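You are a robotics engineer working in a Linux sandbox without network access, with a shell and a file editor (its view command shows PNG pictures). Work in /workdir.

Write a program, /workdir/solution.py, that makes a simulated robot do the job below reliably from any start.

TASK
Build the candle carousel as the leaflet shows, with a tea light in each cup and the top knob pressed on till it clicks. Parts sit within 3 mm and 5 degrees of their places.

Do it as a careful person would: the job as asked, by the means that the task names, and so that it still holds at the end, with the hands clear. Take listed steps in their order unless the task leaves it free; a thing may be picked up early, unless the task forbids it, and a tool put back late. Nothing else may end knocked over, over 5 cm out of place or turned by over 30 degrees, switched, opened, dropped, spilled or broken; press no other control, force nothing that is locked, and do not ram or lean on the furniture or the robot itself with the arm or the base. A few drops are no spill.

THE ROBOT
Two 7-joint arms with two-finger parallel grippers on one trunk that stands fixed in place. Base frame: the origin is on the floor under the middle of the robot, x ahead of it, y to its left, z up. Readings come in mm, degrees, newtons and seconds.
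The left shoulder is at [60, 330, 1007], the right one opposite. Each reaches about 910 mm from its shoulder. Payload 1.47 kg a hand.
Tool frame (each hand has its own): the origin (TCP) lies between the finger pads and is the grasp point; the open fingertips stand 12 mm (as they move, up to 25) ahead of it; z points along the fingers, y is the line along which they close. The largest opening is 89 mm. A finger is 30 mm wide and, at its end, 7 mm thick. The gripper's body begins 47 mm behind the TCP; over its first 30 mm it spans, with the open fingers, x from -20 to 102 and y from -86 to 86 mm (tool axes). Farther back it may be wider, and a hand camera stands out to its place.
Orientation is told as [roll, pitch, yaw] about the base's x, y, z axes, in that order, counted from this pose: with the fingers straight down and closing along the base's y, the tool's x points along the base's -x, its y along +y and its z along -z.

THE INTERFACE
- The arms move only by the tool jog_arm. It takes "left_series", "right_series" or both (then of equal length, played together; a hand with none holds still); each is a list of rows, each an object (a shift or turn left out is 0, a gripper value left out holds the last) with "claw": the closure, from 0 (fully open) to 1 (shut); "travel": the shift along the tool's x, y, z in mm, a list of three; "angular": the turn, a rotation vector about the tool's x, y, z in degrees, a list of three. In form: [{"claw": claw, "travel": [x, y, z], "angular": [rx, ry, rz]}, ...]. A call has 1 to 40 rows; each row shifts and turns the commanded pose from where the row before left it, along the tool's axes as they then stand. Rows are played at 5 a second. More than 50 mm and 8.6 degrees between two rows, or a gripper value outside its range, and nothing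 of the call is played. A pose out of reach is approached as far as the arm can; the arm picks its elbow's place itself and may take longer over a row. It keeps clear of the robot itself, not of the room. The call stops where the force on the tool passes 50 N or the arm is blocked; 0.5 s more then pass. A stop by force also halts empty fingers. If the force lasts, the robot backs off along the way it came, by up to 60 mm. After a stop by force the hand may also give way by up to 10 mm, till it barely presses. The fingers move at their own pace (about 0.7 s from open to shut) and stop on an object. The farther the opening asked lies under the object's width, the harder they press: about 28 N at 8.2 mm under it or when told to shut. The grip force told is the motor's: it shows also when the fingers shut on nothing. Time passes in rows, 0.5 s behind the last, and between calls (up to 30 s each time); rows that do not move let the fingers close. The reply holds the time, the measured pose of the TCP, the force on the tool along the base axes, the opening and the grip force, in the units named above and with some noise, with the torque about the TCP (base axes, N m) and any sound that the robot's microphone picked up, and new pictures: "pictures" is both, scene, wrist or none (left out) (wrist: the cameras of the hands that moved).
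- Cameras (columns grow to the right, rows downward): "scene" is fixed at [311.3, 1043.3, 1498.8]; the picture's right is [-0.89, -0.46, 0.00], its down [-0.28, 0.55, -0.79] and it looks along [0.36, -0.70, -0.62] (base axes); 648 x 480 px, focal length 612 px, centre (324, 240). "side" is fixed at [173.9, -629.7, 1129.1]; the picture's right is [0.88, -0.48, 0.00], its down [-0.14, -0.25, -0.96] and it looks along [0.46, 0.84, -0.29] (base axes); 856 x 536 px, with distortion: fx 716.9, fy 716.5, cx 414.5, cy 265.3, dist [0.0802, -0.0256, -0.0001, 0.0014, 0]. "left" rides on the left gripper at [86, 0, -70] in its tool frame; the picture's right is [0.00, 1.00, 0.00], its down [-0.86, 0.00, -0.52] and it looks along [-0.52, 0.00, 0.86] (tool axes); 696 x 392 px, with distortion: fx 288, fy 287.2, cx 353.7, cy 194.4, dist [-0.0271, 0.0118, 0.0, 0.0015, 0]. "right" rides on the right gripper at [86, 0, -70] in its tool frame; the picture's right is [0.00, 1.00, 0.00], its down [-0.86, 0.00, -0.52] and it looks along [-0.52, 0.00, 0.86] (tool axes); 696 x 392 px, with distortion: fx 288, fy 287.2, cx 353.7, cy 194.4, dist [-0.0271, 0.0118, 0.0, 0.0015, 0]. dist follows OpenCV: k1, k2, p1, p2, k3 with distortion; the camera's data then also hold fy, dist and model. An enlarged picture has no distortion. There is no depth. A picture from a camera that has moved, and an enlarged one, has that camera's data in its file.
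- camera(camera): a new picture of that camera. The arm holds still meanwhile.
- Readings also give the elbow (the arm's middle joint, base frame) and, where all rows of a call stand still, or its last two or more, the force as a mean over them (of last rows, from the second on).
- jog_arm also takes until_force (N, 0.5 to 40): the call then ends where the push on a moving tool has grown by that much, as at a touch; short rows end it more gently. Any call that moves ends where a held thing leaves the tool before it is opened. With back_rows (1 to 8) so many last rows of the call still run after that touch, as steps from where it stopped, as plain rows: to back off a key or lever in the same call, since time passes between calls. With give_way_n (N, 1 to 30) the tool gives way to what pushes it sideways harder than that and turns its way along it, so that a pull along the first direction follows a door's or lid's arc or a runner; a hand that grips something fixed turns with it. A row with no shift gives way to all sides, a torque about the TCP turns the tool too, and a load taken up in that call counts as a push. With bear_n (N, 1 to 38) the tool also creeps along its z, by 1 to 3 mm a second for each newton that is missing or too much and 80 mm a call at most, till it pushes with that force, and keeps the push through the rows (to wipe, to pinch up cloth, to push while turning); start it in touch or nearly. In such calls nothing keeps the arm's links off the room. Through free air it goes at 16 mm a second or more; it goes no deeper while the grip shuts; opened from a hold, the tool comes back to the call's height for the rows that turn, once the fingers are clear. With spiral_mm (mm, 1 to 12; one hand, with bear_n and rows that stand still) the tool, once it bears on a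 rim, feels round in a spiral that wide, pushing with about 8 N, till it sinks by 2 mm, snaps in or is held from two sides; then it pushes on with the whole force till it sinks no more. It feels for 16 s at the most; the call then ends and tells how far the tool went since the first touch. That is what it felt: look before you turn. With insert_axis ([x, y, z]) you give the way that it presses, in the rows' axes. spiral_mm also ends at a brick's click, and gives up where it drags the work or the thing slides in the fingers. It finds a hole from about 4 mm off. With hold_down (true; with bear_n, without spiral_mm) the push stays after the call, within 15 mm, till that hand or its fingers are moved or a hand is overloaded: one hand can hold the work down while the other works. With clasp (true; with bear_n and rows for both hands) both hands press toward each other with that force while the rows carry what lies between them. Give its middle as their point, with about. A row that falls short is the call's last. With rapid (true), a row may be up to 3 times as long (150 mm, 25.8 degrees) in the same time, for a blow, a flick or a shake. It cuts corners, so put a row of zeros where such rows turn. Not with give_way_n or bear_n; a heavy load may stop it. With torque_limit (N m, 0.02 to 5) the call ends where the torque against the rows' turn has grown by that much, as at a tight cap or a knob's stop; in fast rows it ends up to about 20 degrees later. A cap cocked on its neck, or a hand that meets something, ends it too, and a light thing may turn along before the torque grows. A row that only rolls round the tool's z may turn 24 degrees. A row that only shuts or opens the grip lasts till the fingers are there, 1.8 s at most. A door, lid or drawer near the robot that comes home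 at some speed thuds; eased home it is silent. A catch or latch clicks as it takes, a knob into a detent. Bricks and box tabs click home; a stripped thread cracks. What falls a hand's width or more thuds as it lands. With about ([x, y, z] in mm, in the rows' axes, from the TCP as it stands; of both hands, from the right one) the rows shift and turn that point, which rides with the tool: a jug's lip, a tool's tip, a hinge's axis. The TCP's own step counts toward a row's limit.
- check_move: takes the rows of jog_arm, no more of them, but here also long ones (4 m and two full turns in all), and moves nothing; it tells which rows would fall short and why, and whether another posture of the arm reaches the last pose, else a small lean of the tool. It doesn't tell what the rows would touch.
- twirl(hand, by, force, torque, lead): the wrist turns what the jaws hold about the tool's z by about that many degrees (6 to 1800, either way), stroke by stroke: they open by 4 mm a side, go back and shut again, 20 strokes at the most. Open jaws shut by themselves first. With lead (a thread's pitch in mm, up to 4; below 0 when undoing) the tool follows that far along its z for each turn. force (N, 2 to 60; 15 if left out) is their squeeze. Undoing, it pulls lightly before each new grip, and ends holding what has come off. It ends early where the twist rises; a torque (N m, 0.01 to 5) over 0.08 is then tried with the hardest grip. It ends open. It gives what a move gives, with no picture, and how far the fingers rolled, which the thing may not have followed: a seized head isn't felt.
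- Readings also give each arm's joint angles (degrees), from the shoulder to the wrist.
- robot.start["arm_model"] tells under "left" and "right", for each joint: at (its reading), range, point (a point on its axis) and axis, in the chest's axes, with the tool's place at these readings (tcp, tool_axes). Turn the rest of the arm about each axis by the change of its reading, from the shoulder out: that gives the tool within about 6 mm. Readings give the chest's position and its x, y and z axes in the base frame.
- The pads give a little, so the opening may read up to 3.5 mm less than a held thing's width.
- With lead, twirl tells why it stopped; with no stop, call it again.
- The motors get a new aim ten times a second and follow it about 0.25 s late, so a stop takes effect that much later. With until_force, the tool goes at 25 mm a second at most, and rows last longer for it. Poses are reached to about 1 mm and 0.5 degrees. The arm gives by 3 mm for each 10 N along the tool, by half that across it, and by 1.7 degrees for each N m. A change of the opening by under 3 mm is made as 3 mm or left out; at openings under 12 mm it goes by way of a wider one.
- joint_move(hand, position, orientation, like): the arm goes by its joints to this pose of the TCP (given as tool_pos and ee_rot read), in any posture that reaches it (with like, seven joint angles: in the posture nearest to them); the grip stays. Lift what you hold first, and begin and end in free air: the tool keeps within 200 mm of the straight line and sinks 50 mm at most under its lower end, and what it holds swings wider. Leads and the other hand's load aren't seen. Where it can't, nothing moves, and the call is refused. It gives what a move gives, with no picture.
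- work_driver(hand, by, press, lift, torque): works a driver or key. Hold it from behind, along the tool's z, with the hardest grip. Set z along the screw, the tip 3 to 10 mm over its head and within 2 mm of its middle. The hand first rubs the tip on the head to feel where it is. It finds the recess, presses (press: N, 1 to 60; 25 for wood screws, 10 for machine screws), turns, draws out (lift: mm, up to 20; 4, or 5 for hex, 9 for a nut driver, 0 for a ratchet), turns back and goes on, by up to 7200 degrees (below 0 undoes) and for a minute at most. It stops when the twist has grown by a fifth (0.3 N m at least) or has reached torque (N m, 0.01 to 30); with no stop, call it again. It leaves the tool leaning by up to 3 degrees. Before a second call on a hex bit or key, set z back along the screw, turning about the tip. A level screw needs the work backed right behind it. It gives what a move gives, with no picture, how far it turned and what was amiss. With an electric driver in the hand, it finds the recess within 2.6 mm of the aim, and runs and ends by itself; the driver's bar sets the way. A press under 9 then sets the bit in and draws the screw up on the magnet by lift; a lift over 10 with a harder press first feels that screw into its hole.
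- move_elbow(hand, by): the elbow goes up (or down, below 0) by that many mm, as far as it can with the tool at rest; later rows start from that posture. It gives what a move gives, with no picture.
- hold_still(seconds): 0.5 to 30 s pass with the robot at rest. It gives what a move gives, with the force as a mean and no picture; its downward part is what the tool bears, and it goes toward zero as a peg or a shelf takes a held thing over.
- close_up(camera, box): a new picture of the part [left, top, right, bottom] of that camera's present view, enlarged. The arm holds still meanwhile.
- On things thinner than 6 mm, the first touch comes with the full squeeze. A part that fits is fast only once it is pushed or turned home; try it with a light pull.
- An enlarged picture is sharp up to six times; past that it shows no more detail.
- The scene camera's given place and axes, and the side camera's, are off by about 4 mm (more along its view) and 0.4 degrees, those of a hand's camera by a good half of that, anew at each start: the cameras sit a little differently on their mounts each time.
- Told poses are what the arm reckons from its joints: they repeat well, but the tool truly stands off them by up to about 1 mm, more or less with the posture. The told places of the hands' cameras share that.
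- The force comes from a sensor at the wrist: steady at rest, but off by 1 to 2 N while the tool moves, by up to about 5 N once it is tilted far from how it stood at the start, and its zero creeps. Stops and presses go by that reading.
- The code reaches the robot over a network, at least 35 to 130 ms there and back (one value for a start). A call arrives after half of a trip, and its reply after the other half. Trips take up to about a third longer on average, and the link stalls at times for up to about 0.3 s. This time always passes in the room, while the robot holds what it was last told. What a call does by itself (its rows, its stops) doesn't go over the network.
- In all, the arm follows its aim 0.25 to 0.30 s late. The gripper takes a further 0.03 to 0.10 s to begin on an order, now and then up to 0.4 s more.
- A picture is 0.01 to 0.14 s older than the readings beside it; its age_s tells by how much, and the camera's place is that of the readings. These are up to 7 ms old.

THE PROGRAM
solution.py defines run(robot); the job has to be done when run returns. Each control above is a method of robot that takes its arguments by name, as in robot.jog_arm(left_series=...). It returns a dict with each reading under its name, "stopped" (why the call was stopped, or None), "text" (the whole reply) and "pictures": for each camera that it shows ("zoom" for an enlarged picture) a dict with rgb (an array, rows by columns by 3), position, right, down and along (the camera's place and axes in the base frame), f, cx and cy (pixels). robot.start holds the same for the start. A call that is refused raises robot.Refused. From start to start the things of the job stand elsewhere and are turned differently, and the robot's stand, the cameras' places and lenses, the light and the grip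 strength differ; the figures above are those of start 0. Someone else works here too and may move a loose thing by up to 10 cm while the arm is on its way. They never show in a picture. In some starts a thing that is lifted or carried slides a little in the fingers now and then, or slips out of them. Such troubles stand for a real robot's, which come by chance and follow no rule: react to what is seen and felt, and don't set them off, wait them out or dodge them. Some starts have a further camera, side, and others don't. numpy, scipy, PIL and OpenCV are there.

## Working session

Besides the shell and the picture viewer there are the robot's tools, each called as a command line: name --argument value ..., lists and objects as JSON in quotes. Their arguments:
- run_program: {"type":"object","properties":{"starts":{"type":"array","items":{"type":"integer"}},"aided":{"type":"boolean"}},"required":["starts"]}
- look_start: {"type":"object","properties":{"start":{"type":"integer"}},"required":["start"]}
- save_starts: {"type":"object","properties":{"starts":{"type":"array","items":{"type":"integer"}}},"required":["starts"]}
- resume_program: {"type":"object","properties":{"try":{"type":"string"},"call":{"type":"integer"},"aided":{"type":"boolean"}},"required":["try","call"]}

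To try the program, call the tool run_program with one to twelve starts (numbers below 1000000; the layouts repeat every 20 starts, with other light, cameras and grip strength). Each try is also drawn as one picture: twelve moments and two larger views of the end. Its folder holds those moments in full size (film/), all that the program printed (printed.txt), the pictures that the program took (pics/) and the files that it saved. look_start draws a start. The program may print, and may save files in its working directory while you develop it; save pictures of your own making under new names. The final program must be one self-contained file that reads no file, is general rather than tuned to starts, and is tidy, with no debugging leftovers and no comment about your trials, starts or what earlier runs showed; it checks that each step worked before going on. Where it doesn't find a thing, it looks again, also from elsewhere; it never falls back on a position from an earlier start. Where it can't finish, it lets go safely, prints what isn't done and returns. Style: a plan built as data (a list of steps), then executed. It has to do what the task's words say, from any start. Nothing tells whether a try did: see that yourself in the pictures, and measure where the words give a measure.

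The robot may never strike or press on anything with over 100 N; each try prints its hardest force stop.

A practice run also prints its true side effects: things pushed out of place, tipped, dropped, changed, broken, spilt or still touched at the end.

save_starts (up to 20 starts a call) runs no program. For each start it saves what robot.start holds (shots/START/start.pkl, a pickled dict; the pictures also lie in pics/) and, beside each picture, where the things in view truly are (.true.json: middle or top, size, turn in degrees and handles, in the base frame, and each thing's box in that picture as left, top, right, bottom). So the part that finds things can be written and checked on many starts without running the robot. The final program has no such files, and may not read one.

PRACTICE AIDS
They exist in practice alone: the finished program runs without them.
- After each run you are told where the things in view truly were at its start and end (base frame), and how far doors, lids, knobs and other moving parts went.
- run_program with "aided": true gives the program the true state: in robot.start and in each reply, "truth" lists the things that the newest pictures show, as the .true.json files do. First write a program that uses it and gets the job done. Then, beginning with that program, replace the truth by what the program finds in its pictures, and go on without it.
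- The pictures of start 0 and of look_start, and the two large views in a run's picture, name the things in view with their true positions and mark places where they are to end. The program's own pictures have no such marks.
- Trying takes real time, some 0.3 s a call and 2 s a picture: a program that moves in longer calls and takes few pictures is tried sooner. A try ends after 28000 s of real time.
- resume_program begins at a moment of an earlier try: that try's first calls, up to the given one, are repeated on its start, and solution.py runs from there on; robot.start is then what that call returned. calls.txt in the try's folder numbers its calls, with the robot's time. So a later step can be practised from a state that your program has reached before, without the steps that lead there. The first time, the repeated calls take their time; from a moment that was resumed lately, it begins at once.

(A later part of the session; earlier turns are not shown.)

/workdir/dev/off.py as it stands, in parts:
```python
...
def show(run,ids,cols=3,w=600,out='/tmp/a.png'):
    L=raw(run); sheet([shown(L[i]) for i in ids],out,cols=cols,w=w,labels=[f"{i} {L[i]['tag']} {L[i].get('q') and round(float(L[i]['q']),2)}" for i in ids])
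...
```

run_program --starts '[20,21,22,23,24,25]' --aided true

```text
start 20: the program ran to its end; ended at 830 s after 607 calls; force stops 0; side effects: none; picture: runs/017_start20/film.png
truly, at the start (base frame, mm): carousel post middle [795.0, 95.0, 823.0], turned -90.0 degrees; wooden tree middle [795.0, 17.0, 760.0], turned -90.0 degrees; wooden tree middle [795.0, -47.0, 760.0], turned -90.0 degrees; candle cup middle [705.0, 100.0, 732.0], turned -90.0 degrees; tea light middle [615.0, 100.0, 734.0], turned -90.0 degrees; candle cup middle [705.0, 25.0, 732.0], turned -90.0 degrees; tea light middle [615.0, 25.0, 734.0], turned -90.0 degrees; candle cup middle [705.0, -50.0, 732.0], turned -90.0 degrees; tea light middle [615.0, -50.0, 734.0], turned -90.0 degrees; candle cup middle [705.0, -125.0, 732.0], turned -90.0 degrees; tea light middle [615.0, -125.0, 734.0], turned -90.0 degrees; fan hub middle [695.0, 605.0, 745.0], turned -90.0 degrees; fan blade middle [618.0, 395.0, 742.0], turned 0.0 degrees; fan blade middle [618.0, 463.0, 742.0], turned 0.0 degrees; fan blade middle [618.0, 531.0, 742.0], turned 0.0 degrees; fan blade middle [748.0, 395.0, 742.0], turned 0.0 degrees
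truly, at the end (base frame, mm): carousel post middle [725.0, 250.0, 827.0], turned -74.0 degrees; wooden tree middle [725.0, 175.0, 766.0], turned -56.0 degrees; wooden tree middle [725.0, 324.0, 766.0], turned -90.0 degrees; candle cup middle [771.0, 205.0, 745.0], turned 27.0 degrees; tea light middle [771.0, 206.0, 748.0], turned 3.0 degrees; candle cup middle [771.0, 295.0, 745.0], turned -54.0 degrees; tea light middle [771.0, 295.0, 748.0], turned -54.0 degrees; candle cup middle [681.0, 205.0, 745.0], turned -63.0 degrees; tea light middle [681.0, 204.0, 748.0], turned -52.0 degrees; candle cup middle [681.0, 295.0, 745.0], turned -38.0 degrees; tea light middle [681.0, 294.0, 748.0], turned -55.0 degrees; fan hub middle [725.0, 250.0, 906.0], turned -148.0 degrees; fan blade middle [664.0, 281.0, 915.0], turned 153.0 degrees; fan blade middle [667.0, 213.0, 915.0], turned -148.0 degrees; fan blade middle [723.0, 318.0, 915.0], turned 92.0 degrees; fan blade middle [786.0, 218.0, 915.0], turned -27.0 degrees
[791] fit knob 1: left hand out of reach, approached as far as the arm can
[830] The carousel is built, and its knob has clicked.

start 21: the program ran to its end; ended at 821 s after 589 calls; force stops 0; side effects: none; picture: runs/017_start21/film.png
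truly, at the start (base frame, mm): carousel post middle [795.0, 95.0, 823.0], turned -90.0 degrees; wooden tree middle [795.0, 17.0, 760.0], turned -90.0 degrees; wooden tree middle [795.0, -47.0, 760.0], turned -90.0 degrees; candle cup middle [705.0, 100.0, 732.0], turned -90.0 degrees; tea light middle [615.0, 100.0, 734.0], turned -90.0 degrees; candle cup middle [705.0, 25.0, 732.0], turned -90.0 degrees; tea light middle [615.0, 25.0, 734.0], turned -90.0 degrees; candle cup middle [705.0, -50.0, 732.0], turned -90.0 degrees; tea light middle [615.0, -50.0, 734.0], turned -90.0 degrees; candle cup middle [705.0, -125.0, 732.0], turned -90.0 degrees; tea light middle [615.0, -125.0, 734.0], turned -90.0 degrees; fan hub middle [695.0, 605.0, 745.0], turned -90.0 degrees; fan blade middle [618.0, 395.0, 742.0], turned 0.0 degrees; fan blade middle [618.0, 463.0, 742.0], turned 0.0 degrees; fan blade middle [618.0, 531.0, 742.0], turned 0.0 degrees; fan blade middle [748.0, 395.0, 742.0], turned 0.0 degrees
truly, at the end (base frame, mm): carousel post middle [726.0, 250.0, 827.0], turned -75.0 degrees; wooden tree middle [726.0, 176.0, 766.0], turned -56.0 degrees; wooden tree middle [726.0, 324.0, 766.0], turned -92.0 degrees; candle cup middle [771.0, 205.0, 745.0], turned 31.0 degrees; tea light middle [772.0, 206.0, 748.0], turned 3.0 degrees; candle cup middle [771.0, 295.0, 745.0], turned -54.0 degrees; tea light middle [772.0, 295.0, 748.0], turned -58.0 degrees; candle cup middle [681.0, 205.0, 745.0], turned -63.0 degrees; tea light middle [682.0, 206.0, 748.0], turned -39.0 degrees; candle cup middle [681.0, 295.0, 745.0], turned -39.0 degrees; tea light middle [682.0, 295.0, 748.0], turned -66.0 degrees; fan hub middle [726.0, 250.0, 906.0], turned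 153.0 degrees; fan blade middle [665.0, 281.0, 915.0], turned 153.0 degrees; fan blade middle [669.0, 212.0, 915.0], turned -147.0 degrees; fan blade middle [722.0, 318.0, 915.0], turned 93.0 degrees; fan blade middle [787.0, 219.0, 915.0], turned -27.0 degrees
[821] The carousel is built, and its knob has clicked.

start 22: the program ran to its end; ended at 1359 s after 1204 calls; force stops 0; side effects: cc post on the floor; cc hub on the floor; cc blade0 on the floor; cc blade1 on the floor; cc blade2 on the floor; cc blade3 on the floor; picture: runs/017_start22/film.png
truly, at the start (base frame, mm): carousel post middle [795.0, 95.0, 823.0], turned -90.0 degrees; wooden tree middle [795.0, 17.0, 760.0], turned -90.0 degrees; wooden tree middle [795.0, -47.0, 760.0], turned -90.0 degrees; candle cup middle [705.0, 100.0, 732.0], turned -90.0 degrees; tea light middle [615.0, 100.0, 734.0], turned -90.0 degrees; candle cup middle [705.0, 25.0, 732.0], turned -90.0 degrees; tea light middle [615.0, 25.0, 734.0], turned -90.0 degrees; candle cup middle [705.0, -50.0, 732.0], turned -90.0 degrees; tea light middle [615.0, -50.0, 734.0], turned -90.0 degrees; candle cup middle [705.0, -125.0, 732.0], turned -90.0 degrees; tea light middle [615.0, -125.0, 734.0], turned -90.0 degrees; fan hub middle [695.0, 605.0, 745.0], turned -90.0 degrees; fan blade middle [618.0, 395.0, 742.0], turned 0.0 degrees; fan blade middle [618.0, 463.0, 742.0], turned 0.0 degrees; fan blade middle [618.0, 531.0, 742.0], turned 0.0 degrees; fan blade middle [748.0, 395.0, 742.0], turned 0.0 degrees
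truly, at the end (base frame, mm): carousel post middle [388.0, 256.0, 28.0], turned 145.0 degrees; wooden tree middle [725.0, 176.0, 766.0], turned -52.0 degrees; wooden tree middle [725.0, 324.0, 766.0], turned -95.0 degrees; candle cup middle [771.0, 206.0, 745.0], turned 30.0 degrees; tea light middle [771.0, 206.0, 748.0], turned 32.0 degrees; candle cup middle [771.0, 295.0, 745.0], turned -48.0 degrees; tea light middle [772.0, 295.0, 748.0], turned -53.0 degrees; candle cup middle [681.0, 205.0, 745.0], turned -53.0 degrees; tea light middle [681.0, 205.0, 748.0], turned -47.0 degrees; candle cup middle [681.0, 295.0, 745.0], turned -38.0 degrees; tea light middle [680.0, 295.0, 748.0], turned -58.0 degrees; fan hub middle [463.0, 277.0, 41.0], turned 105.0 degrees; fan blade middle [655.0, 114.0, 11.0], turned 24.0 degrees; fan blade middle [428.0, 433.0, 11.0], turned 156.0 degrees; fan blade middle [193.0, 195.0, 11.0], turned 90.0 degrees; fan blade middle [297.0, 188.0, 11.0], turned -74.0 degrees
[801] fit knob 1: the knob does not sit well
[877] fit post 1: no post is found that the hand has room to take
[970] fit post 1: no post is found that the hand has room to take
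[1058] fit post 1: no post is found that the hand has room to take
[1155] fit post 1: no post is found that the hand has room to take
[1246] fit post 1: no post is found that the hand has room to take
[1338] fit post 1: no post is found that the hand has room to take
[1338] Not done: fit post 1, fit tree 1, fit tree 2, fit cup 1, fit cup 2, fit cup 3, fit cup 4, fit tea light 1, fit tea light 2, fit tea light 3, fit tea light 4, fit hub 1, fit blade 1, fit blade 2, fit blade 3, fit blade 4, fit blade 5, fit blade 6, fit knob 1, press knob 1, inspect, withdraw

start 23: the program ran to its end; ended at 909 s after 684 calls; force stops 0; side effects: none; picture: runs/017_start23/film.png
truly, at the start (base frame, mm): carousel post middle [795.0, 95.0, 823.0], turned -90.0 degrees; wooden tree middle [795.0, 17.0, 760.0], turned -90.0 degrees; wooden tree middle [795.0, -47.0, 760.0], turned -90.0 degrees; candle cup middle [705.0, 100.0, 732.0], turned -90.0 degrees; tea light middle [615.0, 100.0, 734.0], turned -90.0 degrees; candle cup middle [705.0, 25.0, 732.0], turned -90.0 degrees; tea light middle [615.0, 25.0, 734.0], turned -90.0 degrees; candle cup middle [705.0, -50.0, 732.0], turned -90.0 degrees; tea light middle [615.0, -50.0, 734.0], turned -90.0 degrees; candle cup middle [705.0, -125.0, 732.0], turned -90.0 degrees; tea light middle [615.0, -125.0, 734.0], turned -90.0 degrees; fan hub middle [695.0, 605.0, 745.0], turned -90.0 degrees; fan blade middle [618.0, 395.0, 742.0], turned 0.0 degrees; fan blade middle [618.0, 463.0, 742.0], turned 0.0 degrees; fan blade middle [618.0, 531.0, 742.0], turned 0.0 degrees; fan blade middle [748.0, 395.0, 742.0], turned 0.0 degrees
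truly, at the end (base frame, mm): carousel post middle [725.0, 250.0, 827.0], turned -90.0 degrees; wooden tree middle [725.0, 175.0, 766.0], turned -52.0 degrees; wooden tree middle [725.0, 324.0, 766.0], turned -39.0 degrees; candle cup middle [771.0, 204.0, 745.0], turned 31.0 degrees; tea light middle [771.0, 204.0, 748.0], turned 2.0 degrees; candle cup middle [771.0, 295.0, 745.0], turned -155.0 degrees; tea light middle [771.0, 295.0, 748.0], turned -50.0 degrees; candle cup middle [680.0, 204.0, 745.0], turned -63.0 degrees; tea light middle [681.0, 204.0, 748.0], turned -48.0 degrees; candle cup middle [680.0, 295.0, 745.0], turned -38.0 degrees; tea light middle [680.0, 294.0, 748.0], turned -59.0 degrees; fan hub middle [725.0, 249.0, 906.0], turned 152.0 degrees; fan blade middle [665.0, 282.0, 915.0], turned 152.0 degrees; fan blade middle [667.0, 213.0, 915.0], turned -148.0 degrees; fan blade middle [723.0, 318.0, 915.0], turned 92.0 degrees; fan blade middle [786.0, 217.0, 915.0], turned -28.0 degrees
[192] fit cup 2: the cup is no longer where it was
[909] The carousel is built, and its knob has clicked.

start 24: the program ran to its end; ended at 939 s after 758 calls; force stops 0; side effects: none; picture: runs/017_start24/film.png
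truly, at the start (base frame, mm): carousel post middle [795.0, 95.0, 823.0], turned -90.0 degrees; wooden tree middle [795.0, 17.0, 760.0], turned -90.0 degrees; wooden tree middle [795.0, -47.0, 760.0], turned -90.0 degrees; candle cup middle [705.0, 100.0, 732.0], turned -90.0 degrees; tea light middle [615.0, 100.0, 734.0], turned -90.0 degrees; candle cup middle [705.0, 25.0, 732.0], turned -90.0 degrees; tea light middle [615.0, 25.0, 734.0], turned -90.0 degrees; candle cup middle [705.0, -50.0, 732.0], turned -90.0 degrees; tea light middle [615.0, -50.0, 734.0], turned -90.0 degrees; candle cup middle [705.0, -125.0, 732.0], turned -90.0 degrees; tea light middle [615.0, -125.0, 734.0], turned -90.0 degrees; fan hub middle [695.0, 605.0, 745.0], turned -90.0 degrees; fan blade middle [618.0, 395.0, 742.0], turned 0.0 degrees; fan blade middle [618.0, 463.0, 742.0], turned 0.0 degrees; fan blade middle [618.0, 531.0, 742.0], turned 0.0 degrees; fan blade middle [748.0, 395.0, 742.0], turned 0.0 degrees
truly, at the end (base frame, mm): carousel post middle [725.0, 250.0, 827.0], turned -78.0 degrees; wooden tree middle [725.0, 176.0, 766.0], turned -52.0 degrees; wooden tree middle [725.0, 324.0, 766.0], turned -95.0 degrees; candle cup middle [770.0, 295.0, 745.0], turned -169.0 degrees; tea light middle [771.0, 205.0, 748.0], turned 3.0 degrees; candle cup middle [771.0, 205.0, 745.0], turned 33.0 degrees; tea light middle [771.0, 295.0, 748.0], turned -50.0 degrees; candle cup middle [681.0, 204.0, 745.0], turned -63.0 degrees; tea light middle [681.0, 204.0, 748.0], turned -47.0 degrees; candle cup middle [680.0, 295.0, 745.0], turned -37.0 degrees; tea light middle [681.0, 294.0, 748.0], turned -63.0 degrees; fan hub middle [725.0, 250.0, 906.0], turned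 -149.0 degrees; fan blade middle [665.0, 283.0, 915.0], turned 151.0 degrees; fan blade middle [666.0, 215.0, 915.0], turned -149.0 degrees; fan blade middle [724.0, 318.0, 915.0], turned 91.0 degrees; fan blade middle [785.0, 216.0, 915.0], turned -29.0 degrees
[151] fit cup 1: the cup is no longer where it was
[814] fit knob 1: left hand out of reach, approached as far as the arm can
[819] fit tea light 4: no tea light is found that the hand has room to take
[839] fit tea light 4: no tea light is found that the hand has room to take
[857] fit tea light 4: no tea light is found that the hand has room to take
[875] fit tree 2: no tree is found that the hand has room to take
[887] fit tree 2: no tree is found that the hand has room to take
[898] fit tea light 4: no tea light is found that the hand has room to take
[916] fit tea light 4: no tea light is found that the hand has room to take
[934] fit tea light 4: no tea light is found that the hand has room to take
[934] Not done: fit tea light 4, fit hub 1, fit blade 1, fit blade 2, fit blade 3, fit blade 4, fit blade 5, fit blade 6, fit knob 1, press knob 1, inspect, withdraw

start 25: the program ran to its end; ended at 802 s after 599 calls; force stops 0; side effects: none; picture: runs/017_start25/film.png
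truly, at the start (base frame, mm): carousel post middle [795.0, 95.0, 823.0], turned -90.0 degrees; wooden tree middle [795.0, 17.0, 760.0], turned -90.0 degrees; wooden tree middle [795.0, -47.0, 760.0], turned -90.0 degrees; candle cup middle [705.0, 100.0, 732.0], turned -90.0 degrees; tea light middle [615.0, 100.0, 734.0], turned -90.0 degrees; candle cup middle [705.0, 25.0, 732.0], turned -90.0 degrees; tea light middle [615.0, 25.0, 734.0], turned -90.0 degrees; candle cup middle [705.0, -50.0, 732.0], turned -90.0 degrees; tea light middle [615.0, -50.0, 734.0], turned -90.0 degrees; candle cup middle [705.0, -125.0, 732.0], turned -90.0 degrees; tea light middle [615.0, -125.0, 734.0], turned -90.0 degrees; fan hub middle [695.0, 605.0, 745.0], turned -90.0 degrees; fan blade middle [618.0, 395.0, 742.0], turned 0.0 degrees; fan blade middle [618.0, 463.0, 742.0], turned 0.0 degrees; fan blade middle [618.0, 531.0, 742.0], turned 0.0 degrees; fan blade middle [748.0, 395.0, 742.0], turned 0.0 degrees
truly, at the end (base frame, mm): carousel post middle [725.0, 250.0, 827.0], turned -74.0 degrees; wooden tree middle [726.0, 176.0, 766.0], turned -52.0 degrees; wooden tree middle [725.0, 324.0, 766.0], turned -95.0 degrees; candle cup middle [771.0, 206.0, 745.0], turned 32.0 degrees; tea light middle [771.0, 206.0, 748.0], turned 3.0 degrees; candle cup middle [771.0, 295.0, 745.0], turned -54.0 degrees; tea light middle [772.0, 295.0, 748.0], turned -51.0 degrees; candle cup middle [681.0, 205.0, 745.0], turned -63.0 degrees; tea light middle [682.0, 205.0, 748.0], turned -39.0 degrees; candle cup middle [681.0, 295.0, 745.0], turned -39.0 degrees; tea light middle [682.0, 295.0, 748.0], turned -56.0 degrees; fan hub middle [725.0, 250.0, 906.0], turned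 155.0 degrees; fan blade middle [664.0, 280.0, 915.0], turned 155.0 degrees; fan blade middle [669.0, 211.0, 915.0], turned -145.0 degrees; fan blade middle [720.0, 318.0, 915.0], turned 95.0 degrees; fan blade middle [787.0, 221.0, 915.0], turned -26.0 degrees
[767] fit knob 1: left hand out of reach, approached as far as the arm can
[802] The carousel is built, and its knob has clicked.
```

```bash
cd /workdir/runs; awk '/PICK knob/{p=1} p' 017_start22/out.txt | cut -c1-220 | head -32; for s in 20 21 23 24 25; do echo == $s; awk '/PICK knob/{p=1} p' 017_start$s/out.txt | grep -v "see#.*\(survey\|search\)" | cut -c1-220 | head -26; done
```

```text
[ 755.0 #517] PICK knob [585.7 249.5 725.8] (0,)
[ 755.0 #517]     route to [585.7 249.5 806.2  67.3   0.    0. ] [14. 14.  8.] 0.5s
[ 767.9 #523]     see#150 pick knob q=0.68 at [586.5 249.1 726.6] lean 0.1 d [-0.1 -1.   0.9 -0.   0.1  0. ]
[ 770.9 #525]     lower 8 N met False z 761.7 gap -0.4 side [ 0.2 -0.2] F [0.3 0.2 0. ] w 34.8
[ 772.1 #527]     see#151 pick knob q=0.65 at [586.4 249.  726.4] lean 0.1 d [-0.1  0.1 -0.2 -0.   0.1  0. ]
[ 773.5 #528]     grip 8.0 -> 16.6 F 20.6
[ 777.6 #532]     see#152 pick knob held q=0.63 at [587.3 249.2 771.4] lean 0.3 d [ 0.1  0.   0.2  0.3 -0.1 -0. ]
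[ 777.6 #532]     route to [700.2 248.8 983.1   1.2   0.2  -0.5] [ 6.6 14.  14. ] 0.7s
[ 787.4 #537]     see#153 approach knob held q=0.56 at [699.9 247.9 947.7] lean 0.2 d [ 0.1 -0.   0.1 -0.2  0.1  0. ]
[ 787.4 #538]     see#154 place hub q=0.56 at [724.6 249.2 898.9] lean 0.6 d [-0.1  0.2  0.1  0.1 -0.5 -0.3] seat-off [ 0.6  0.1 -0.5] lean 0.4 yaw -57.3 truth-mine [0.3 0.8 0.1] tilt 0
[ 787.4 #538]   INSERT knob [724.9 249.4 948.2   1.3   0.3  -0.3] pad 10.2
[ 793.6 #541]     lower 5 N met True z 951.3 gap 3.1 side [0.7 0. ] F [-0.5 -0.1  0.7] w 16.6
[ 796.7 #542]       HEARD snap
[ 796.7 #542]     lower 10 N met False z 942.9 gap -5.3 side [ 1.5 -0.3] F [-0.6  0.2  9.6] w 16.6
[ 796.7 #542]   INSERTED knob
[ 800.9 #546]     see#155 place hub q=0.11 at [724.6 249.2 898.9] lean 0.6 d [0. 0. 0. 0. 0. 0.] seat-off [ 0.6  0.1 -0.5] lean 0.4 yaw -57.3 truth-mine [-1.7  0.8 21.1] tilt 0
[ 800.9 #547]     see#156 place knob q=0.25 at [724.7 249.2 912.9] lean 0.6 d [0. 0. 0. 0. 0. 0.] seat-off [-0.  0. -0.] lean 0.0 yaw 0.0
[ 800.9 #547] PRINT fit knob 1: the knob does not sit well
[ 800.9 #547]     route to [ 599.9  280.  1007.     0.    31.     0. ] [ 8.1 14. ] 0.1s
[ 805.0 #549]       HEARD thud
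[ 806.8 #550]       HEARD thud, thud, thud, thud
[ 808.0 #553]     see#158 survey post q=None at [723.5 248.7 744.3] lean 0.2 d [0. 0. 0. 0. 0. 0.] seat-off [-1.   0.4  0.7] lean 0.1 yaw -0.0
[ 808.0 #554]     see#159 survey tree q=0.58 at [725.1 322.3 743.7] lean 0.1 d [-0.1 -0.1  0.1  0.1 -0.2 -0. ] seat-off [-0.1 -0.1  0.1] lean 0.3 yaw 0.0 truth-mine [-0.1  1.7 -0.2] tilt 0
[ 808.0 #555]     see#160 survey tree q=0.66 at [723.9 173.7 743.8] lean 0.1 d [-0.  -0.6  0.1  0.  -0.3  0. ] seat-off [-0.  -0.6  0.1] lean 0.3 yaw 0.0 truth-mine [ 1.1  2.3 -0.3] tilt 0
[ 808.0 #556]     see#161 survey cup q=None at [770.4 205.  739.3] lean 0.1 d [0. 0. 0. 0. 0. 0.] seat-off [1.3 2.1 0.9] lean 0.3 yaw -0.0 truth-mine [ 0.5  1.  -0.8] tilt 0
[ 808.0 #557]     see#162 survey cup q=None at [770.7 294.3 739.5] lean 0.3 d [0. 0. 0. 0. 0. 0.] seat-off [0.8 1.4 1.2] lean 0.1 yaw 0.0 truth-mine [ 0.2  0.7 -1. ] tilt 0
[ 808.0 #558]     see#163 survey cup q=None at [680.6 293.9 739.4] lean 0.4 d [0. 0. 0. 0. 0. 0.] seat-off [0.7 0.2 0.6] lean 0.0 yaw 0.0 truth-mine [ 0.4  1.1 -0.9] tilt 0
[ 808.0 #559]     see#164 survey cup q=0.75 at [679.1 203.7 739.7] lean 0.4 d [-0.8 -0.2  0.3  0.4 -0.6  0. ] seat-off [ 0.  -0.   0.8] lean 0.7 yaw 0.0 truth-mine [ 1.9  1.3 -1.2] tilt 0
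[ 808.0 #560]     see#165 survey tea light q=None at [680.6 293.9 740.9] lean 0.4 d [0. 0. 0. 0. 0. 0.] seat-off [-0.  0.  0.] lean 0.0 yaw -0.0 truth-mine [-0.6  1.1 -0.9] tilt 0
[ 808.0 #561]     see#166 survey tea light q=0.84 at [679.4 203.4 741.6] lean 0.8 d [ 0.3 -0.4  1.2 -0.7 -0.6  0. ] seat-off [ 0.3 -0.4  1.2] lean 0.9 yaw 0.0 truth-mine [ 1.6  1.5 -1.6] tilt 0
[ 808.0 #562]     see#167 survey tea light q=None at [770.7 294.3 741. ] lean 0.3 d [0. 0. 0. 0. 0. 0.] seat-off [ 0. -0.  0.] lean 0.0 yaw 0.0 truth-mine [ 1.2  0.7 -1. ] tilt 0
[ 808.0 #563]     see#168 survey tea light q=None at [770.4 205.  740.8] lean 0.1 d [0. 0. 0. 0. 0. 0.] seat-off [ 0. -0.  0.] lean 0.0 yaw 0.0 truth-mine [ 0.5  1.  -0.8] tilt 0
== 20
[ 747.9 #526] PICK knob [587.1 249.1 727. ] (0,)
[ 747.9 #526]     route to [587.1 249.1 807.5  67.3   0.    0. ] [14.  14.   5.5] 0.5s
[ 760.1 #532]     see#153 pick knob q=0.68 at [587.1 250.8 727. ] lean 0.1 d [ 1.6  0.7  0.  -0.1  0.   0. ]
[ 763.2 #534]     lower 8 N met False z 762.5 gap 0.0 side [-0.1 -0.5] F [ 0.6 -0.4  0.7] w 34.8
[ 764.3 #536]     see#154 pick knob q=0.64 at [586.8 250.3 726.6] lean 0.1 d [-0.6  0.1 -0.4 -0.   0.   0. ]
[ 766.2 #537]     grip 8.0 -> 16.9 F 21.0
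[ 770.2 #541]     see#155 pick knob held q=0.62 at [586.9 250.9 771.2] lean 0.0 d [ 0.  -0.1 -0.   0.  -0.3 -0. ]
[ 770.2 #541]     route to [700.9 247.4 983.9   4.9  -0.2   0.1] [ 4.9 14.  14. ] 0.7s
[ 779.6 #546]     see#156 approach knob held q=0.6 at [701.1 247.4 947.8] lean 0.5 d [ 0.2  0.   0.3 -0.1  0.4  0. ]
[ 779.6 #547]     see#157 place hub q=0.62 at [725.5 249.1 899.1] lean 0.3 d [ 0.3 -0.5  0.2 -0.6  0.1 -0.1] seat-off [ 0.3 -0.6 -0.7] lean 0.5 yaw -57.3 truth-mine [-0.6 -0.1 -0.1] tilt 0
[ 779.6 #547]   INSERT knob [728.3 249.6 948.8  10.9  -3.8   0.1] pad 10.7
[ 786.1 #550]     lower 5 N met True z 952.1 gap 3.3 side [ 1.  -0.1] F [ 0.8 -0.6  0.7] w 16.9
[ 788.4 #551]     lower 10 N met True z 951.0 gap 2.2 side [ 0.4 -0.6] F [ 0.5 -0.6  1.4] w 16.9
[ 788.4 #551]   INSERTED knob
[ 790.7 #553] PRINT fit knob 1: left hand out of reach, approached as far as the arm can
[ 790.7 #553]     route to [ 599.9  280.1 1006.8    0.    31.     0. ] [ 9. 14.] 0.2s
[ 796.9 #577]     route to [725.  249.5 980.5 -22.9   0.    0. ] [14.] 0.1s
[ 811.8 #581]     lower 15 N met True z 962.1 gap 22.6 side [1.2 0.3] F [ 0.8 -0.4  2.4] w 0.0
[ 816.4 #582]       HEARD snap
[ 816.4 #582]     lower 28 N met True z 961.3 gap 40.0 side [4.6 2.3] F [ 0.4 -0.5  3.6] w 0.0
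[ 817.9 #583]     route to [ 599.9  280.1 1006.8    0.    31.     0. ] [14.] 0.1s
[ 822.7 #606]     route to [ 539.9  280.1 1046.8    0.    31.     0. ] [14.] 0.1s
[ 830.1 #607] PRINT The carousel is built, and its knob has clicked.
[ 830.1 #607] END cpu 151
== 21
[ 746.7 #525] PICK knob [587.6 250.3 727.2] (0,)
[ 746.7 #525]     route to [587.6 250.3 807.6  71.4   0.    0. ] [13.3 14.   6.8] 0.3s
[ 758.5 #531]     see#153 pick knob q=0.68 at [587.1 251.2 726.9] lean 0.1 d [ 0.7  0.7 -0.2  0.   0.   0. ]
[ 761.4 #533]     lower 8 N met False z 762.9 gap 0.5 side [ 0.5 -0.5] F [ 0.3 -0.2 -0.2] w 34.8
[ 762.4 #535]     see#154 pick knob q=0.66 at [587.1 250.8 726.9] lean 0.1 d [-0.4 -0.1 -0.1  0.1  0.   0. ]
[ 764.5 #536]     grip 8.0 -> 16.7 F 23.2
[ 768.4 #540]     see#155 pick knob held q=0.62 at [586.7 250.3 771.6] lean 0.4 d [ 0.1  0.1  0.1  0.3 -0.2  0. ]
[ 768.4 #540]     route to [701.6 250.1 983.6   1.1  -0.1  -0.3] [ 6.4 14.  14. ] 1.1s
[ 778.5 #545]     see#156 approach knob held q=0.56 at [700.7 250.1 948.8] lean 0.2 d [ 0.1 -0.   0.2 -0.1  0.1 -0. ]
[ 778.5 #546]     see#157 place hub q=0.57 at [726.3 251.  899.2] lean 0.5 d [0.6 0.9 0.5 0.8 0.1 0.9] seat-off [ 0.4 -0.2 -0.8] lean 0.5 yaw -56.9 truth-mine [-0.4 -1.1 -0.2] tilt 0
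[ 778.5 #546]     route to [702.1 249.  983.9   5.1  -0.   -0.2] [14.] 0.3s
[ 781.9 #549]     see#158 approach knob held q=0.53 at [701.5 249.6 948.7] lean 0.4 d [-0.  -0.  -0.1 -0.1 -0.2 -0. ]
[ 781.9 #550]     see#159 place hub q=0.58 at [726.3 251.1 899.2] lean 0.2 d [-0.   0.1  0.   0.3 -0.1  0.6] seat-off [ 0.5 -0.1 -0.8] lean 0.1 yaw -56.3 truth-mine [-0.4 -1.1 -0.2] tilt 0
[ 781.9 #550]   INSERT knob [724.6 251.  949.    5.2   3.8  -0.1] pad 10.8
[ 788.0 #553]     lower 5 N met True z 951.8 gap 2.8 side [ 0.8 -0. ] F [0.5 0.  0.8] w 16.7
[ 790.5 #554]     lower 10 N met True z 950.9 gap 1.9 side [0.6 0.3] F [ 0.4 -0.3  1. ] w 16.5
[ 790.5 #554]   INSERTED knob
[ 794.0 #558]     see#160 place hub q=0.47 at [726.2 250.4 899.6] lean 1.3 d [-0.2 -0.7  0.4 -0.  -1.1 -1.3] seat-off [-0.  -0.6 -0.4] lean 1.2 yaw -57.6 truth-mine [-0.1 -0.4 -0.6] tilt 0
[ 794.0 #559]     see#161 place knob q=0.51 at [724.3 250.9 913.7] lean 1.6 d [-1.5  0.6  0.   1.  -0.1  0. ] seat-off [-1.6 -0.3  0.1] lean 1.0 yaw -0.0
[ 794.0 #559]     route to [725.9 250.4 980.3 -22.8   0.    0. ] [14.] 0.2s
[ 803.0 #563]     lower 15 N met True z 962.0 gap 22.7 side [ 0.8 -0.2] F [0.1 0.  1.1] w 0.0
[ 807.7 #564]       HEARD snap
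[ 807.7 #564]     lower 28 N met True z 961.1 gap 40.0 side [4.9 2. ] F [ 0.3 -0.1  2.8] w 0.0
[ 809.1 #565]     route to [ 600.  280. 1007.    0.   31.    0.] [14.] 0.1s
[ 813.8 #588]     route to [ 540.  280. 1047.    0.   31.    0.] [14.] 0.1s
[ 820.9 #589] PRINT The carousel is built, and its knob has clicked.
== 23
[ 845.3 #625] PICK knob [584.5 249.6 726.3] (0,)
[ 845.3 #625]     route to [584.5 249.6 806.8  67.3   0.    0. ] [14.  14.   8.5] 0.5s
[ 857.6 #631]     see#195 pick knob q=0.64 at [586.7 249.3 726.8] lean 0.2 d [ 0.6 -2.2  0.4 -0.   0.1  0. ]
[ 860.5 #633]     lower 8 N met False z 762.2 gap -0.0 side [ 0.7 -0.1] F [ 0.4 -1.2 -0.2] w 34.7
[ 861.6 #635]     see#196 pick knob q=0.64 at [586.7 249.8 726.6] lean 0.3 d [ 0.4  0.2 -0.2 -0.   0.1  0. ]
[ 863.0 #636]     grip 8.0 -> 16.7 F 21.2
[ 866.8 #640]     see#197 pick knob held q=0.63 at [587.4 249.7 771.9] lean 0.5 d [ 0.1 -0.   0.2  0.3  0.2 -0. ]
[ 866.8 #640]     route to [700.  248.1 984.2   0.9   0.5  -0.2] [ 6.5 14.  14. ] 0.6s
[ 875.9 #645]     see#198 approach knob held q=0.57 at [699.5 247.7 948.6] lean 0.3 d [ 0.1 -0.   0.1 -0.1  0.  -0. ]
[ 875.9 #646]     see#199 place hub q=0.61 at [724.4 249.  899.4] lean 0.4 d [-0.6  0.5 -0.2 -0.2  0.1  1.1] seat-off [-0.6 -0.7 -0.5] lean 0.1 yaw -57.6 truth-mine [ 0.5  0.  -0.4] tilt 0
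[ 875.9 #646]   INSERT knob [724.3 249.  948.9   1.    0.6  -0. ] pad 10.4
[ 881.8 #649]     lower 5 N met True z 952.0 gap 3.1 side [ 0.8 -0.2] F [ 0.3 -0.8  0.6] w 16.7
[ 884.1 #650]     lower 10 N met True z 951.4 gap 2.5 side [ 0.3 -0.1] F [ 0.3 -0.9  0.9] w 16.7
[ 884.1 #650]   INSERTED knob
[ 887.5 #654]     see#200 place hub q=0.5 at [724.5 249.2 900. ] lean 1.1 d [ 0.1  0.2  0.6 -0.4 -1.4 -0.4] seat-off [-0.5 -0.6  0.1] lean 1.5 yaw -58.0 truth-mine [ 0.6 -0.2 -1. ] tilt 0
[ 887.5 #655]     see#201 place knob q=0.65 at [724.4 249.2 916.1] lean 0.5 d [ 0.1 -0.   2.1  0.3  0.5  0. ] seat-off [0.2 0.1 2.1] lean 0.6 yaw 0.0
[ 887.5 #655]     route to [724.3 249.2 980.7 -22.9   0.    0. ] [14.] 0.1s
[ 896.1 #659]       HEARD snap
[ 896.1 #659]     lower 15 N met True z 961.2 gap 21.5 side [2.  0.2] F [ 0.1 -1.   1.1] w 0.0
[ 897.5 #660]     route to [ 599.9  280.  1007.2    0.    31.     0. ] [14.] 0.1s
[ 902.3 #683]     route to [ 539.9  280.  1047.2    0.    31.     0. ] [14.] 0.1s
[ 908.6 #684] PRINT The carousel is built, and its knob has clicked.
[ 908.6 #684] END cpu 176
== 24
[ 765.7 #547] PICK knob [586.3 249.3 726.4] (0,)
[ 765.7 #547]     route to [586.3 249.3 806.9 -88.7   0.    0. ] [14.  13.6  7.1] 0.6s
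[ 783.4 #553]     see#173 pick knob q=0.73 at [585.9 249.6 726.5] lean 0.2 d [-0.3 -0.4  0.1 -0.1  0.1 -0. ]
[ 786.5 #555]     lower 8 N met False z 761.9 gap -0.1 side [ 0.2 -0.2] F [0.5 0.3 0.3] w 34.8
[ 787.5 #557]     see#174 pick knob q=0.68 at [586.  249.7 726.4] lean 0.2 d [-0.1  0.1 -0.1 -0.   0.1 -0. ]
[ 789.2 #558]     grip 8.0 -> 16.8 F 20.8
[ 793.2 #562]     see#175 pick knob held q=0.65 at [585.8 249.4 771.3] lean 0.1 d [ 0.2 -0.1  0.2  0.1 -0.2  0. ]
[ 793.2 #562]     route to [700.4 248.5 983.5   1.1  -0.1  -0. ] [ 7.2 14.  14. ] 1.0s
[ 803.6 #567]     see#176 approach knob held q=0.58 at [699.8 248.9 948. ] lean 0.1 d [-0.  -0.   0.   0.1  0.1 -0. ]
[ 803.6 #568]     see#177 place hub q=0.57 at [724.9 248.9 899. ] lean 0.3 d [-0.1 -0.1  0.1 -0.5  0.2  0.6] seat-off [-0.1 -0.5 -0.8] lean 0.3 yaw -59.6 truth-mine [0.1 0.1 0. ] tilt 0
[ 803.6 #568]   INSERT knob [727.8 249.1 948.4   0.9  -3.9  -0.1] pad 10.5
[ 809.7 #571]     lower 5 N met True z 951.7 gap 3.3 side [ 0.5 -0.2] F [0.8 0.8 1.6] w 16.8
[ 812.1 #572]       HEARD snap
[ 812.1 #572]     lower 10 N met True z 949.4 gap 1.0 side [ 0.5 -0.4] F [0.7 0.5 0.9] w 16.8
[ 812.1 #572]   INSERTED knob
[ 814.3 #574] PRINT fit knob 1: left hand out of reach, approached as far as the arm can
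[ 814.3 #574]     route to [ 600.   280.  1007.2    0.    31.     0. ] [12.7] 0.1s
[ 819.1 #597] PRINT fit tea light 4: no tea light is found that the hand has room to take
[ 819.1 #597]     route to [ 600.   280.  1007.2    0.    31.     0. ] [14.] 0.1s
[ 838.9 #620] PRINT fit tea light 4: no tea light is found that the hand has room to take
[ 838.9 #620]     route to [ 600.   280.  1007.2    0.    31.     0. ] [14.] 0.1s
[ 857.3 #643] PRINT fit tea light 4: no tea light is found that the hand has room to take
[ 857.3 #643]     route to [ 600.   280.  1007.2    0.    31.     0. ] [14.] 0.1s
[ 875.0 #666] PRINT fit tree 2: no tree is found that the hand has room to take
[ 875.0 #666]     route to [ 600.   280.  1007.2    0.    31.     0. ] [14.] 0.1s
[ 886.6 #689] PRINT fit tree 2: no tree is found that the hand has room to take
== 25
[ 725.0 #519] PICK knob [587.5 249.6 727. ] (0,)
[ 725.0 #519]     route to [587.5 249.6 807.5  63.3   0.    0. ] [13.  14.   3.1] 0.4s
[ 737.8 #525]     see#152 pick knob q=0.66 at [586.7 250.4 726.7] lean 0.1 d [ 0.3  1.  -0.3  0.   0.   0. ]
[ 740.6 #527]     lower 8 N met False z 761.9 gap -0.2 side [ 0.1 -0.5] F [0.7 0.2 0. ] w 34.9
[ 741.7 #529]     see#153 pick knob q=0.65 at [586.6 249.9 726.5] lean 0.2 d [-0.5 -0.1 -0.2  0.1  0.1 -0. ]
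[ 743.2 #530]     grip 8.0 -> 16.9 F 20.4
[ 747.1 #534]     see#154 pick knob held q=0.63 at [586.5 250.2 771.4] lean 0.4 d [-0.   0.1 -0.1  0.2  0.1 -0. ]
[ 747.1 #534]     route to [700.7 247.1 982.7   5.1   0.2  -0.2] [ 3.1 14.  14. ] 0.8s
[ 756.6 #539]     see#155 approach knob held q=0.56 at [700.3 246.8 947.8] lean 0.3 d [ 0.2 -0.   0.2 -0.2 -0.  -0. ]
[ 756.6 #540]     see#156 place hub q=0.58 at [725.6 249.4 898.7] lean 0.6 d [ 0.7  0.5  0.5  0.8 -0.1 -1.5] seat-off [ 0.2 -0.1 -1.1] lean 0.6 yaw -56.3 truth-mine [-0.6  0.5  0.3] tilt 0
[ 756.6 #540]   INSERT knob [728.5 250.1 947.8  11.3  -3.9   0. ] pad 10.3
[ 762.6 #543]     lower 5 N met True z 951.2 gap 3.4 side [-0.1 -0. ] F [ 0.2 -0.3  1.1] w 16.9
[ 764.9 #544]     lower 10 N met True z 950.7 gap 2.9 side [ 0.9 -0.4] F [0.4 0.4 2. ] w 16.9
[ 764.9 #544]   INSERTED knob
[ 767.2 #546] PRINT fit knob 1: left hand out of reach, approached as far as the arm can
[ 767.2 #546]     route to [ 599.7  280.2 1007.1    0.    31.     0. ] [10.4 14. ] 0.2s
[ 773.4 #570]     route to [725.4 249.4 980.5 -18.9   0.    0. ] [14.] 0.1s
[ 788.1 #574]       HEARD snap
[ 788.1 #574]     lower 15 N met True z 960.5 gap 21.0 side [0.2 0.5] F [ 0.6 -0.2  0.8] w 0.0
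[ 789.5 #575]     route to [ 599.7  280.2 1007.1    0.    31.     0. ] [14.] 0.1s
[ 794.3 #598]     route to [ 539.7  280.2 1047.1    0.    31.     0. ] [14.] 0.1s
[ 801.8 #599] PRINT The carousel is built, and its knob has clicked.
[ 801.8 #599] END cpu 151
```

```bash
cd /workdir/runs; for s in 20 21 23 24 25; do echo == $s; awk '/PICK knob/{p=1} p' 017_start$s/out.txt | grep "see#.*\(survey\|search\)" | head -44 | awk '{printf "%s ", $0; print ""}' | sed -E 's/.*see#([0-9]+) (survey|search) ([a-z ]+) q=([A-Za-z0-9.]+).*/\1:\3:\4/' | tr '\n' ' '; echo; done; cd ../dev; python - <<'E'
from off import *
L=raw('017_start24')
ids=[i for i,e in enumerate(L) if i>177 and e['tag'][0]=='survey' and e['q'] is not None and e['q']<.5][:8]
show('017_start24',[178]+ids,cols=3)
E
```

```text
== 20
159:post:None 160:tree:0.59 161:tree:None 162:cup:None 163:cup:None 164:cup:None 165:cup:0.73 166:tea light:None 167:tea light:None 168:tea light:0.6 169:tea light:0.86 170:hub:0.68 171:blade:0.56 172:blade:0.69 173:blade:None 174:blade:None 175:blade:0.63 176:blade:0.49 177:knob:0.44 179:post:None 180:tree:0.56 181:tree:None 182:cup:None 183:cup:None 184:cup:None 185:cup:0.73 186:tea light:None 187:tea light:None 188:tea light:0.6 189:tea light:0.86 190:hub:0.69 191:blade:0.56 192:blade:0.68 193:blade:None 194:blade:None 195:blade:0.64 196:blade:0.49 197:knob:0.59 
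== 21
163:post:None 164:tree:0.56 165:tree:None 166:cup:None 167:cup:None 168:cup:None 169:cup:0.74 170:tea light:None 171:tea light:0.85 172:tea light:None 173:tea light:0.69 174:hub:0.66 175:blade:0.69 176:blade:0.57 177:blade:0.5 178:blade:0.51 179:blade:0.61 180:blade:0.54 181:knob:0.58 
== 23
203:post:None 204:tree:0.57 205:tree:None 206:cup:None 207:cup:None 208:cup:0.73 209:cup:None 210:tea light:None 211:tea light:None 212:tea light:0.86 213:tea light:0.62 214:hub:0.67 215:blade:0.68 216:blade:0.56 217:blade:None 218:blade:0.63 219:blade:0.49 220:blade:None 221:knob:0.6 
== 24
179:post:None 180:tree:0.57 181:tree:None 182:cup:None 183:cup:None 184:cup:0.71 185:cup:None 186:tea light:0.85 187:tea light:None 188:tea light:None 189:tea light:0.65 190:hub:0.65 191:blade:0.68 192:blade:0.55 193:blade:0.53 194:blade:0.63 195:blade:0.51 196:blade:0.5 197:knob:0.49 199:post:None 200:tree:0.57 201:tree:0.67 202:cup:None 203:cup:None 204:cup:0.8 205:cup:None 206:tea light:0.87 207:tea light:None 208:tea light:None 209:tea light:0.68 210:hub:0.66 211:blade:0.68 212:blade:0.55 213:blade:0.55 214:blade:0.63 215:blade:0.51 216:blade:0.51 217:knob:0.54 219:post:None 220:tree:0.56 221:tree:0.69 222:cup:None 223:cup:None 224:cup:0.8 
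== 25
158:post:None 159:tree:0.57 160:tree:None 161:cup:None 162:cup:None 163:cup:None 164:cup:0.76 165:tea light:None 166:tea light:0.85 167:tea light:None 168:tea light:0.71 169:hub:0.66 170:blade:0.69 171:blade:0.58 172:blade:0.5 173:blade:0.49 174:blade:0.6 175:blade:0.48 176:knob:0.45 178:post:None 179:tree:0.59 180:tree:None 181:cup:None 182:cup:None 183:cup:None 184:cup:0.75 185:tea light:None 186:tea light:0.86 187:tea light:None 188:tea light:0.72 189:hub:0.67 190:blade:0.7 191:blade:0.57 192:blade:0.5 193:blade:0.48 194:blade:0.61 195:blade:0.5 196:knob:0.55 
```

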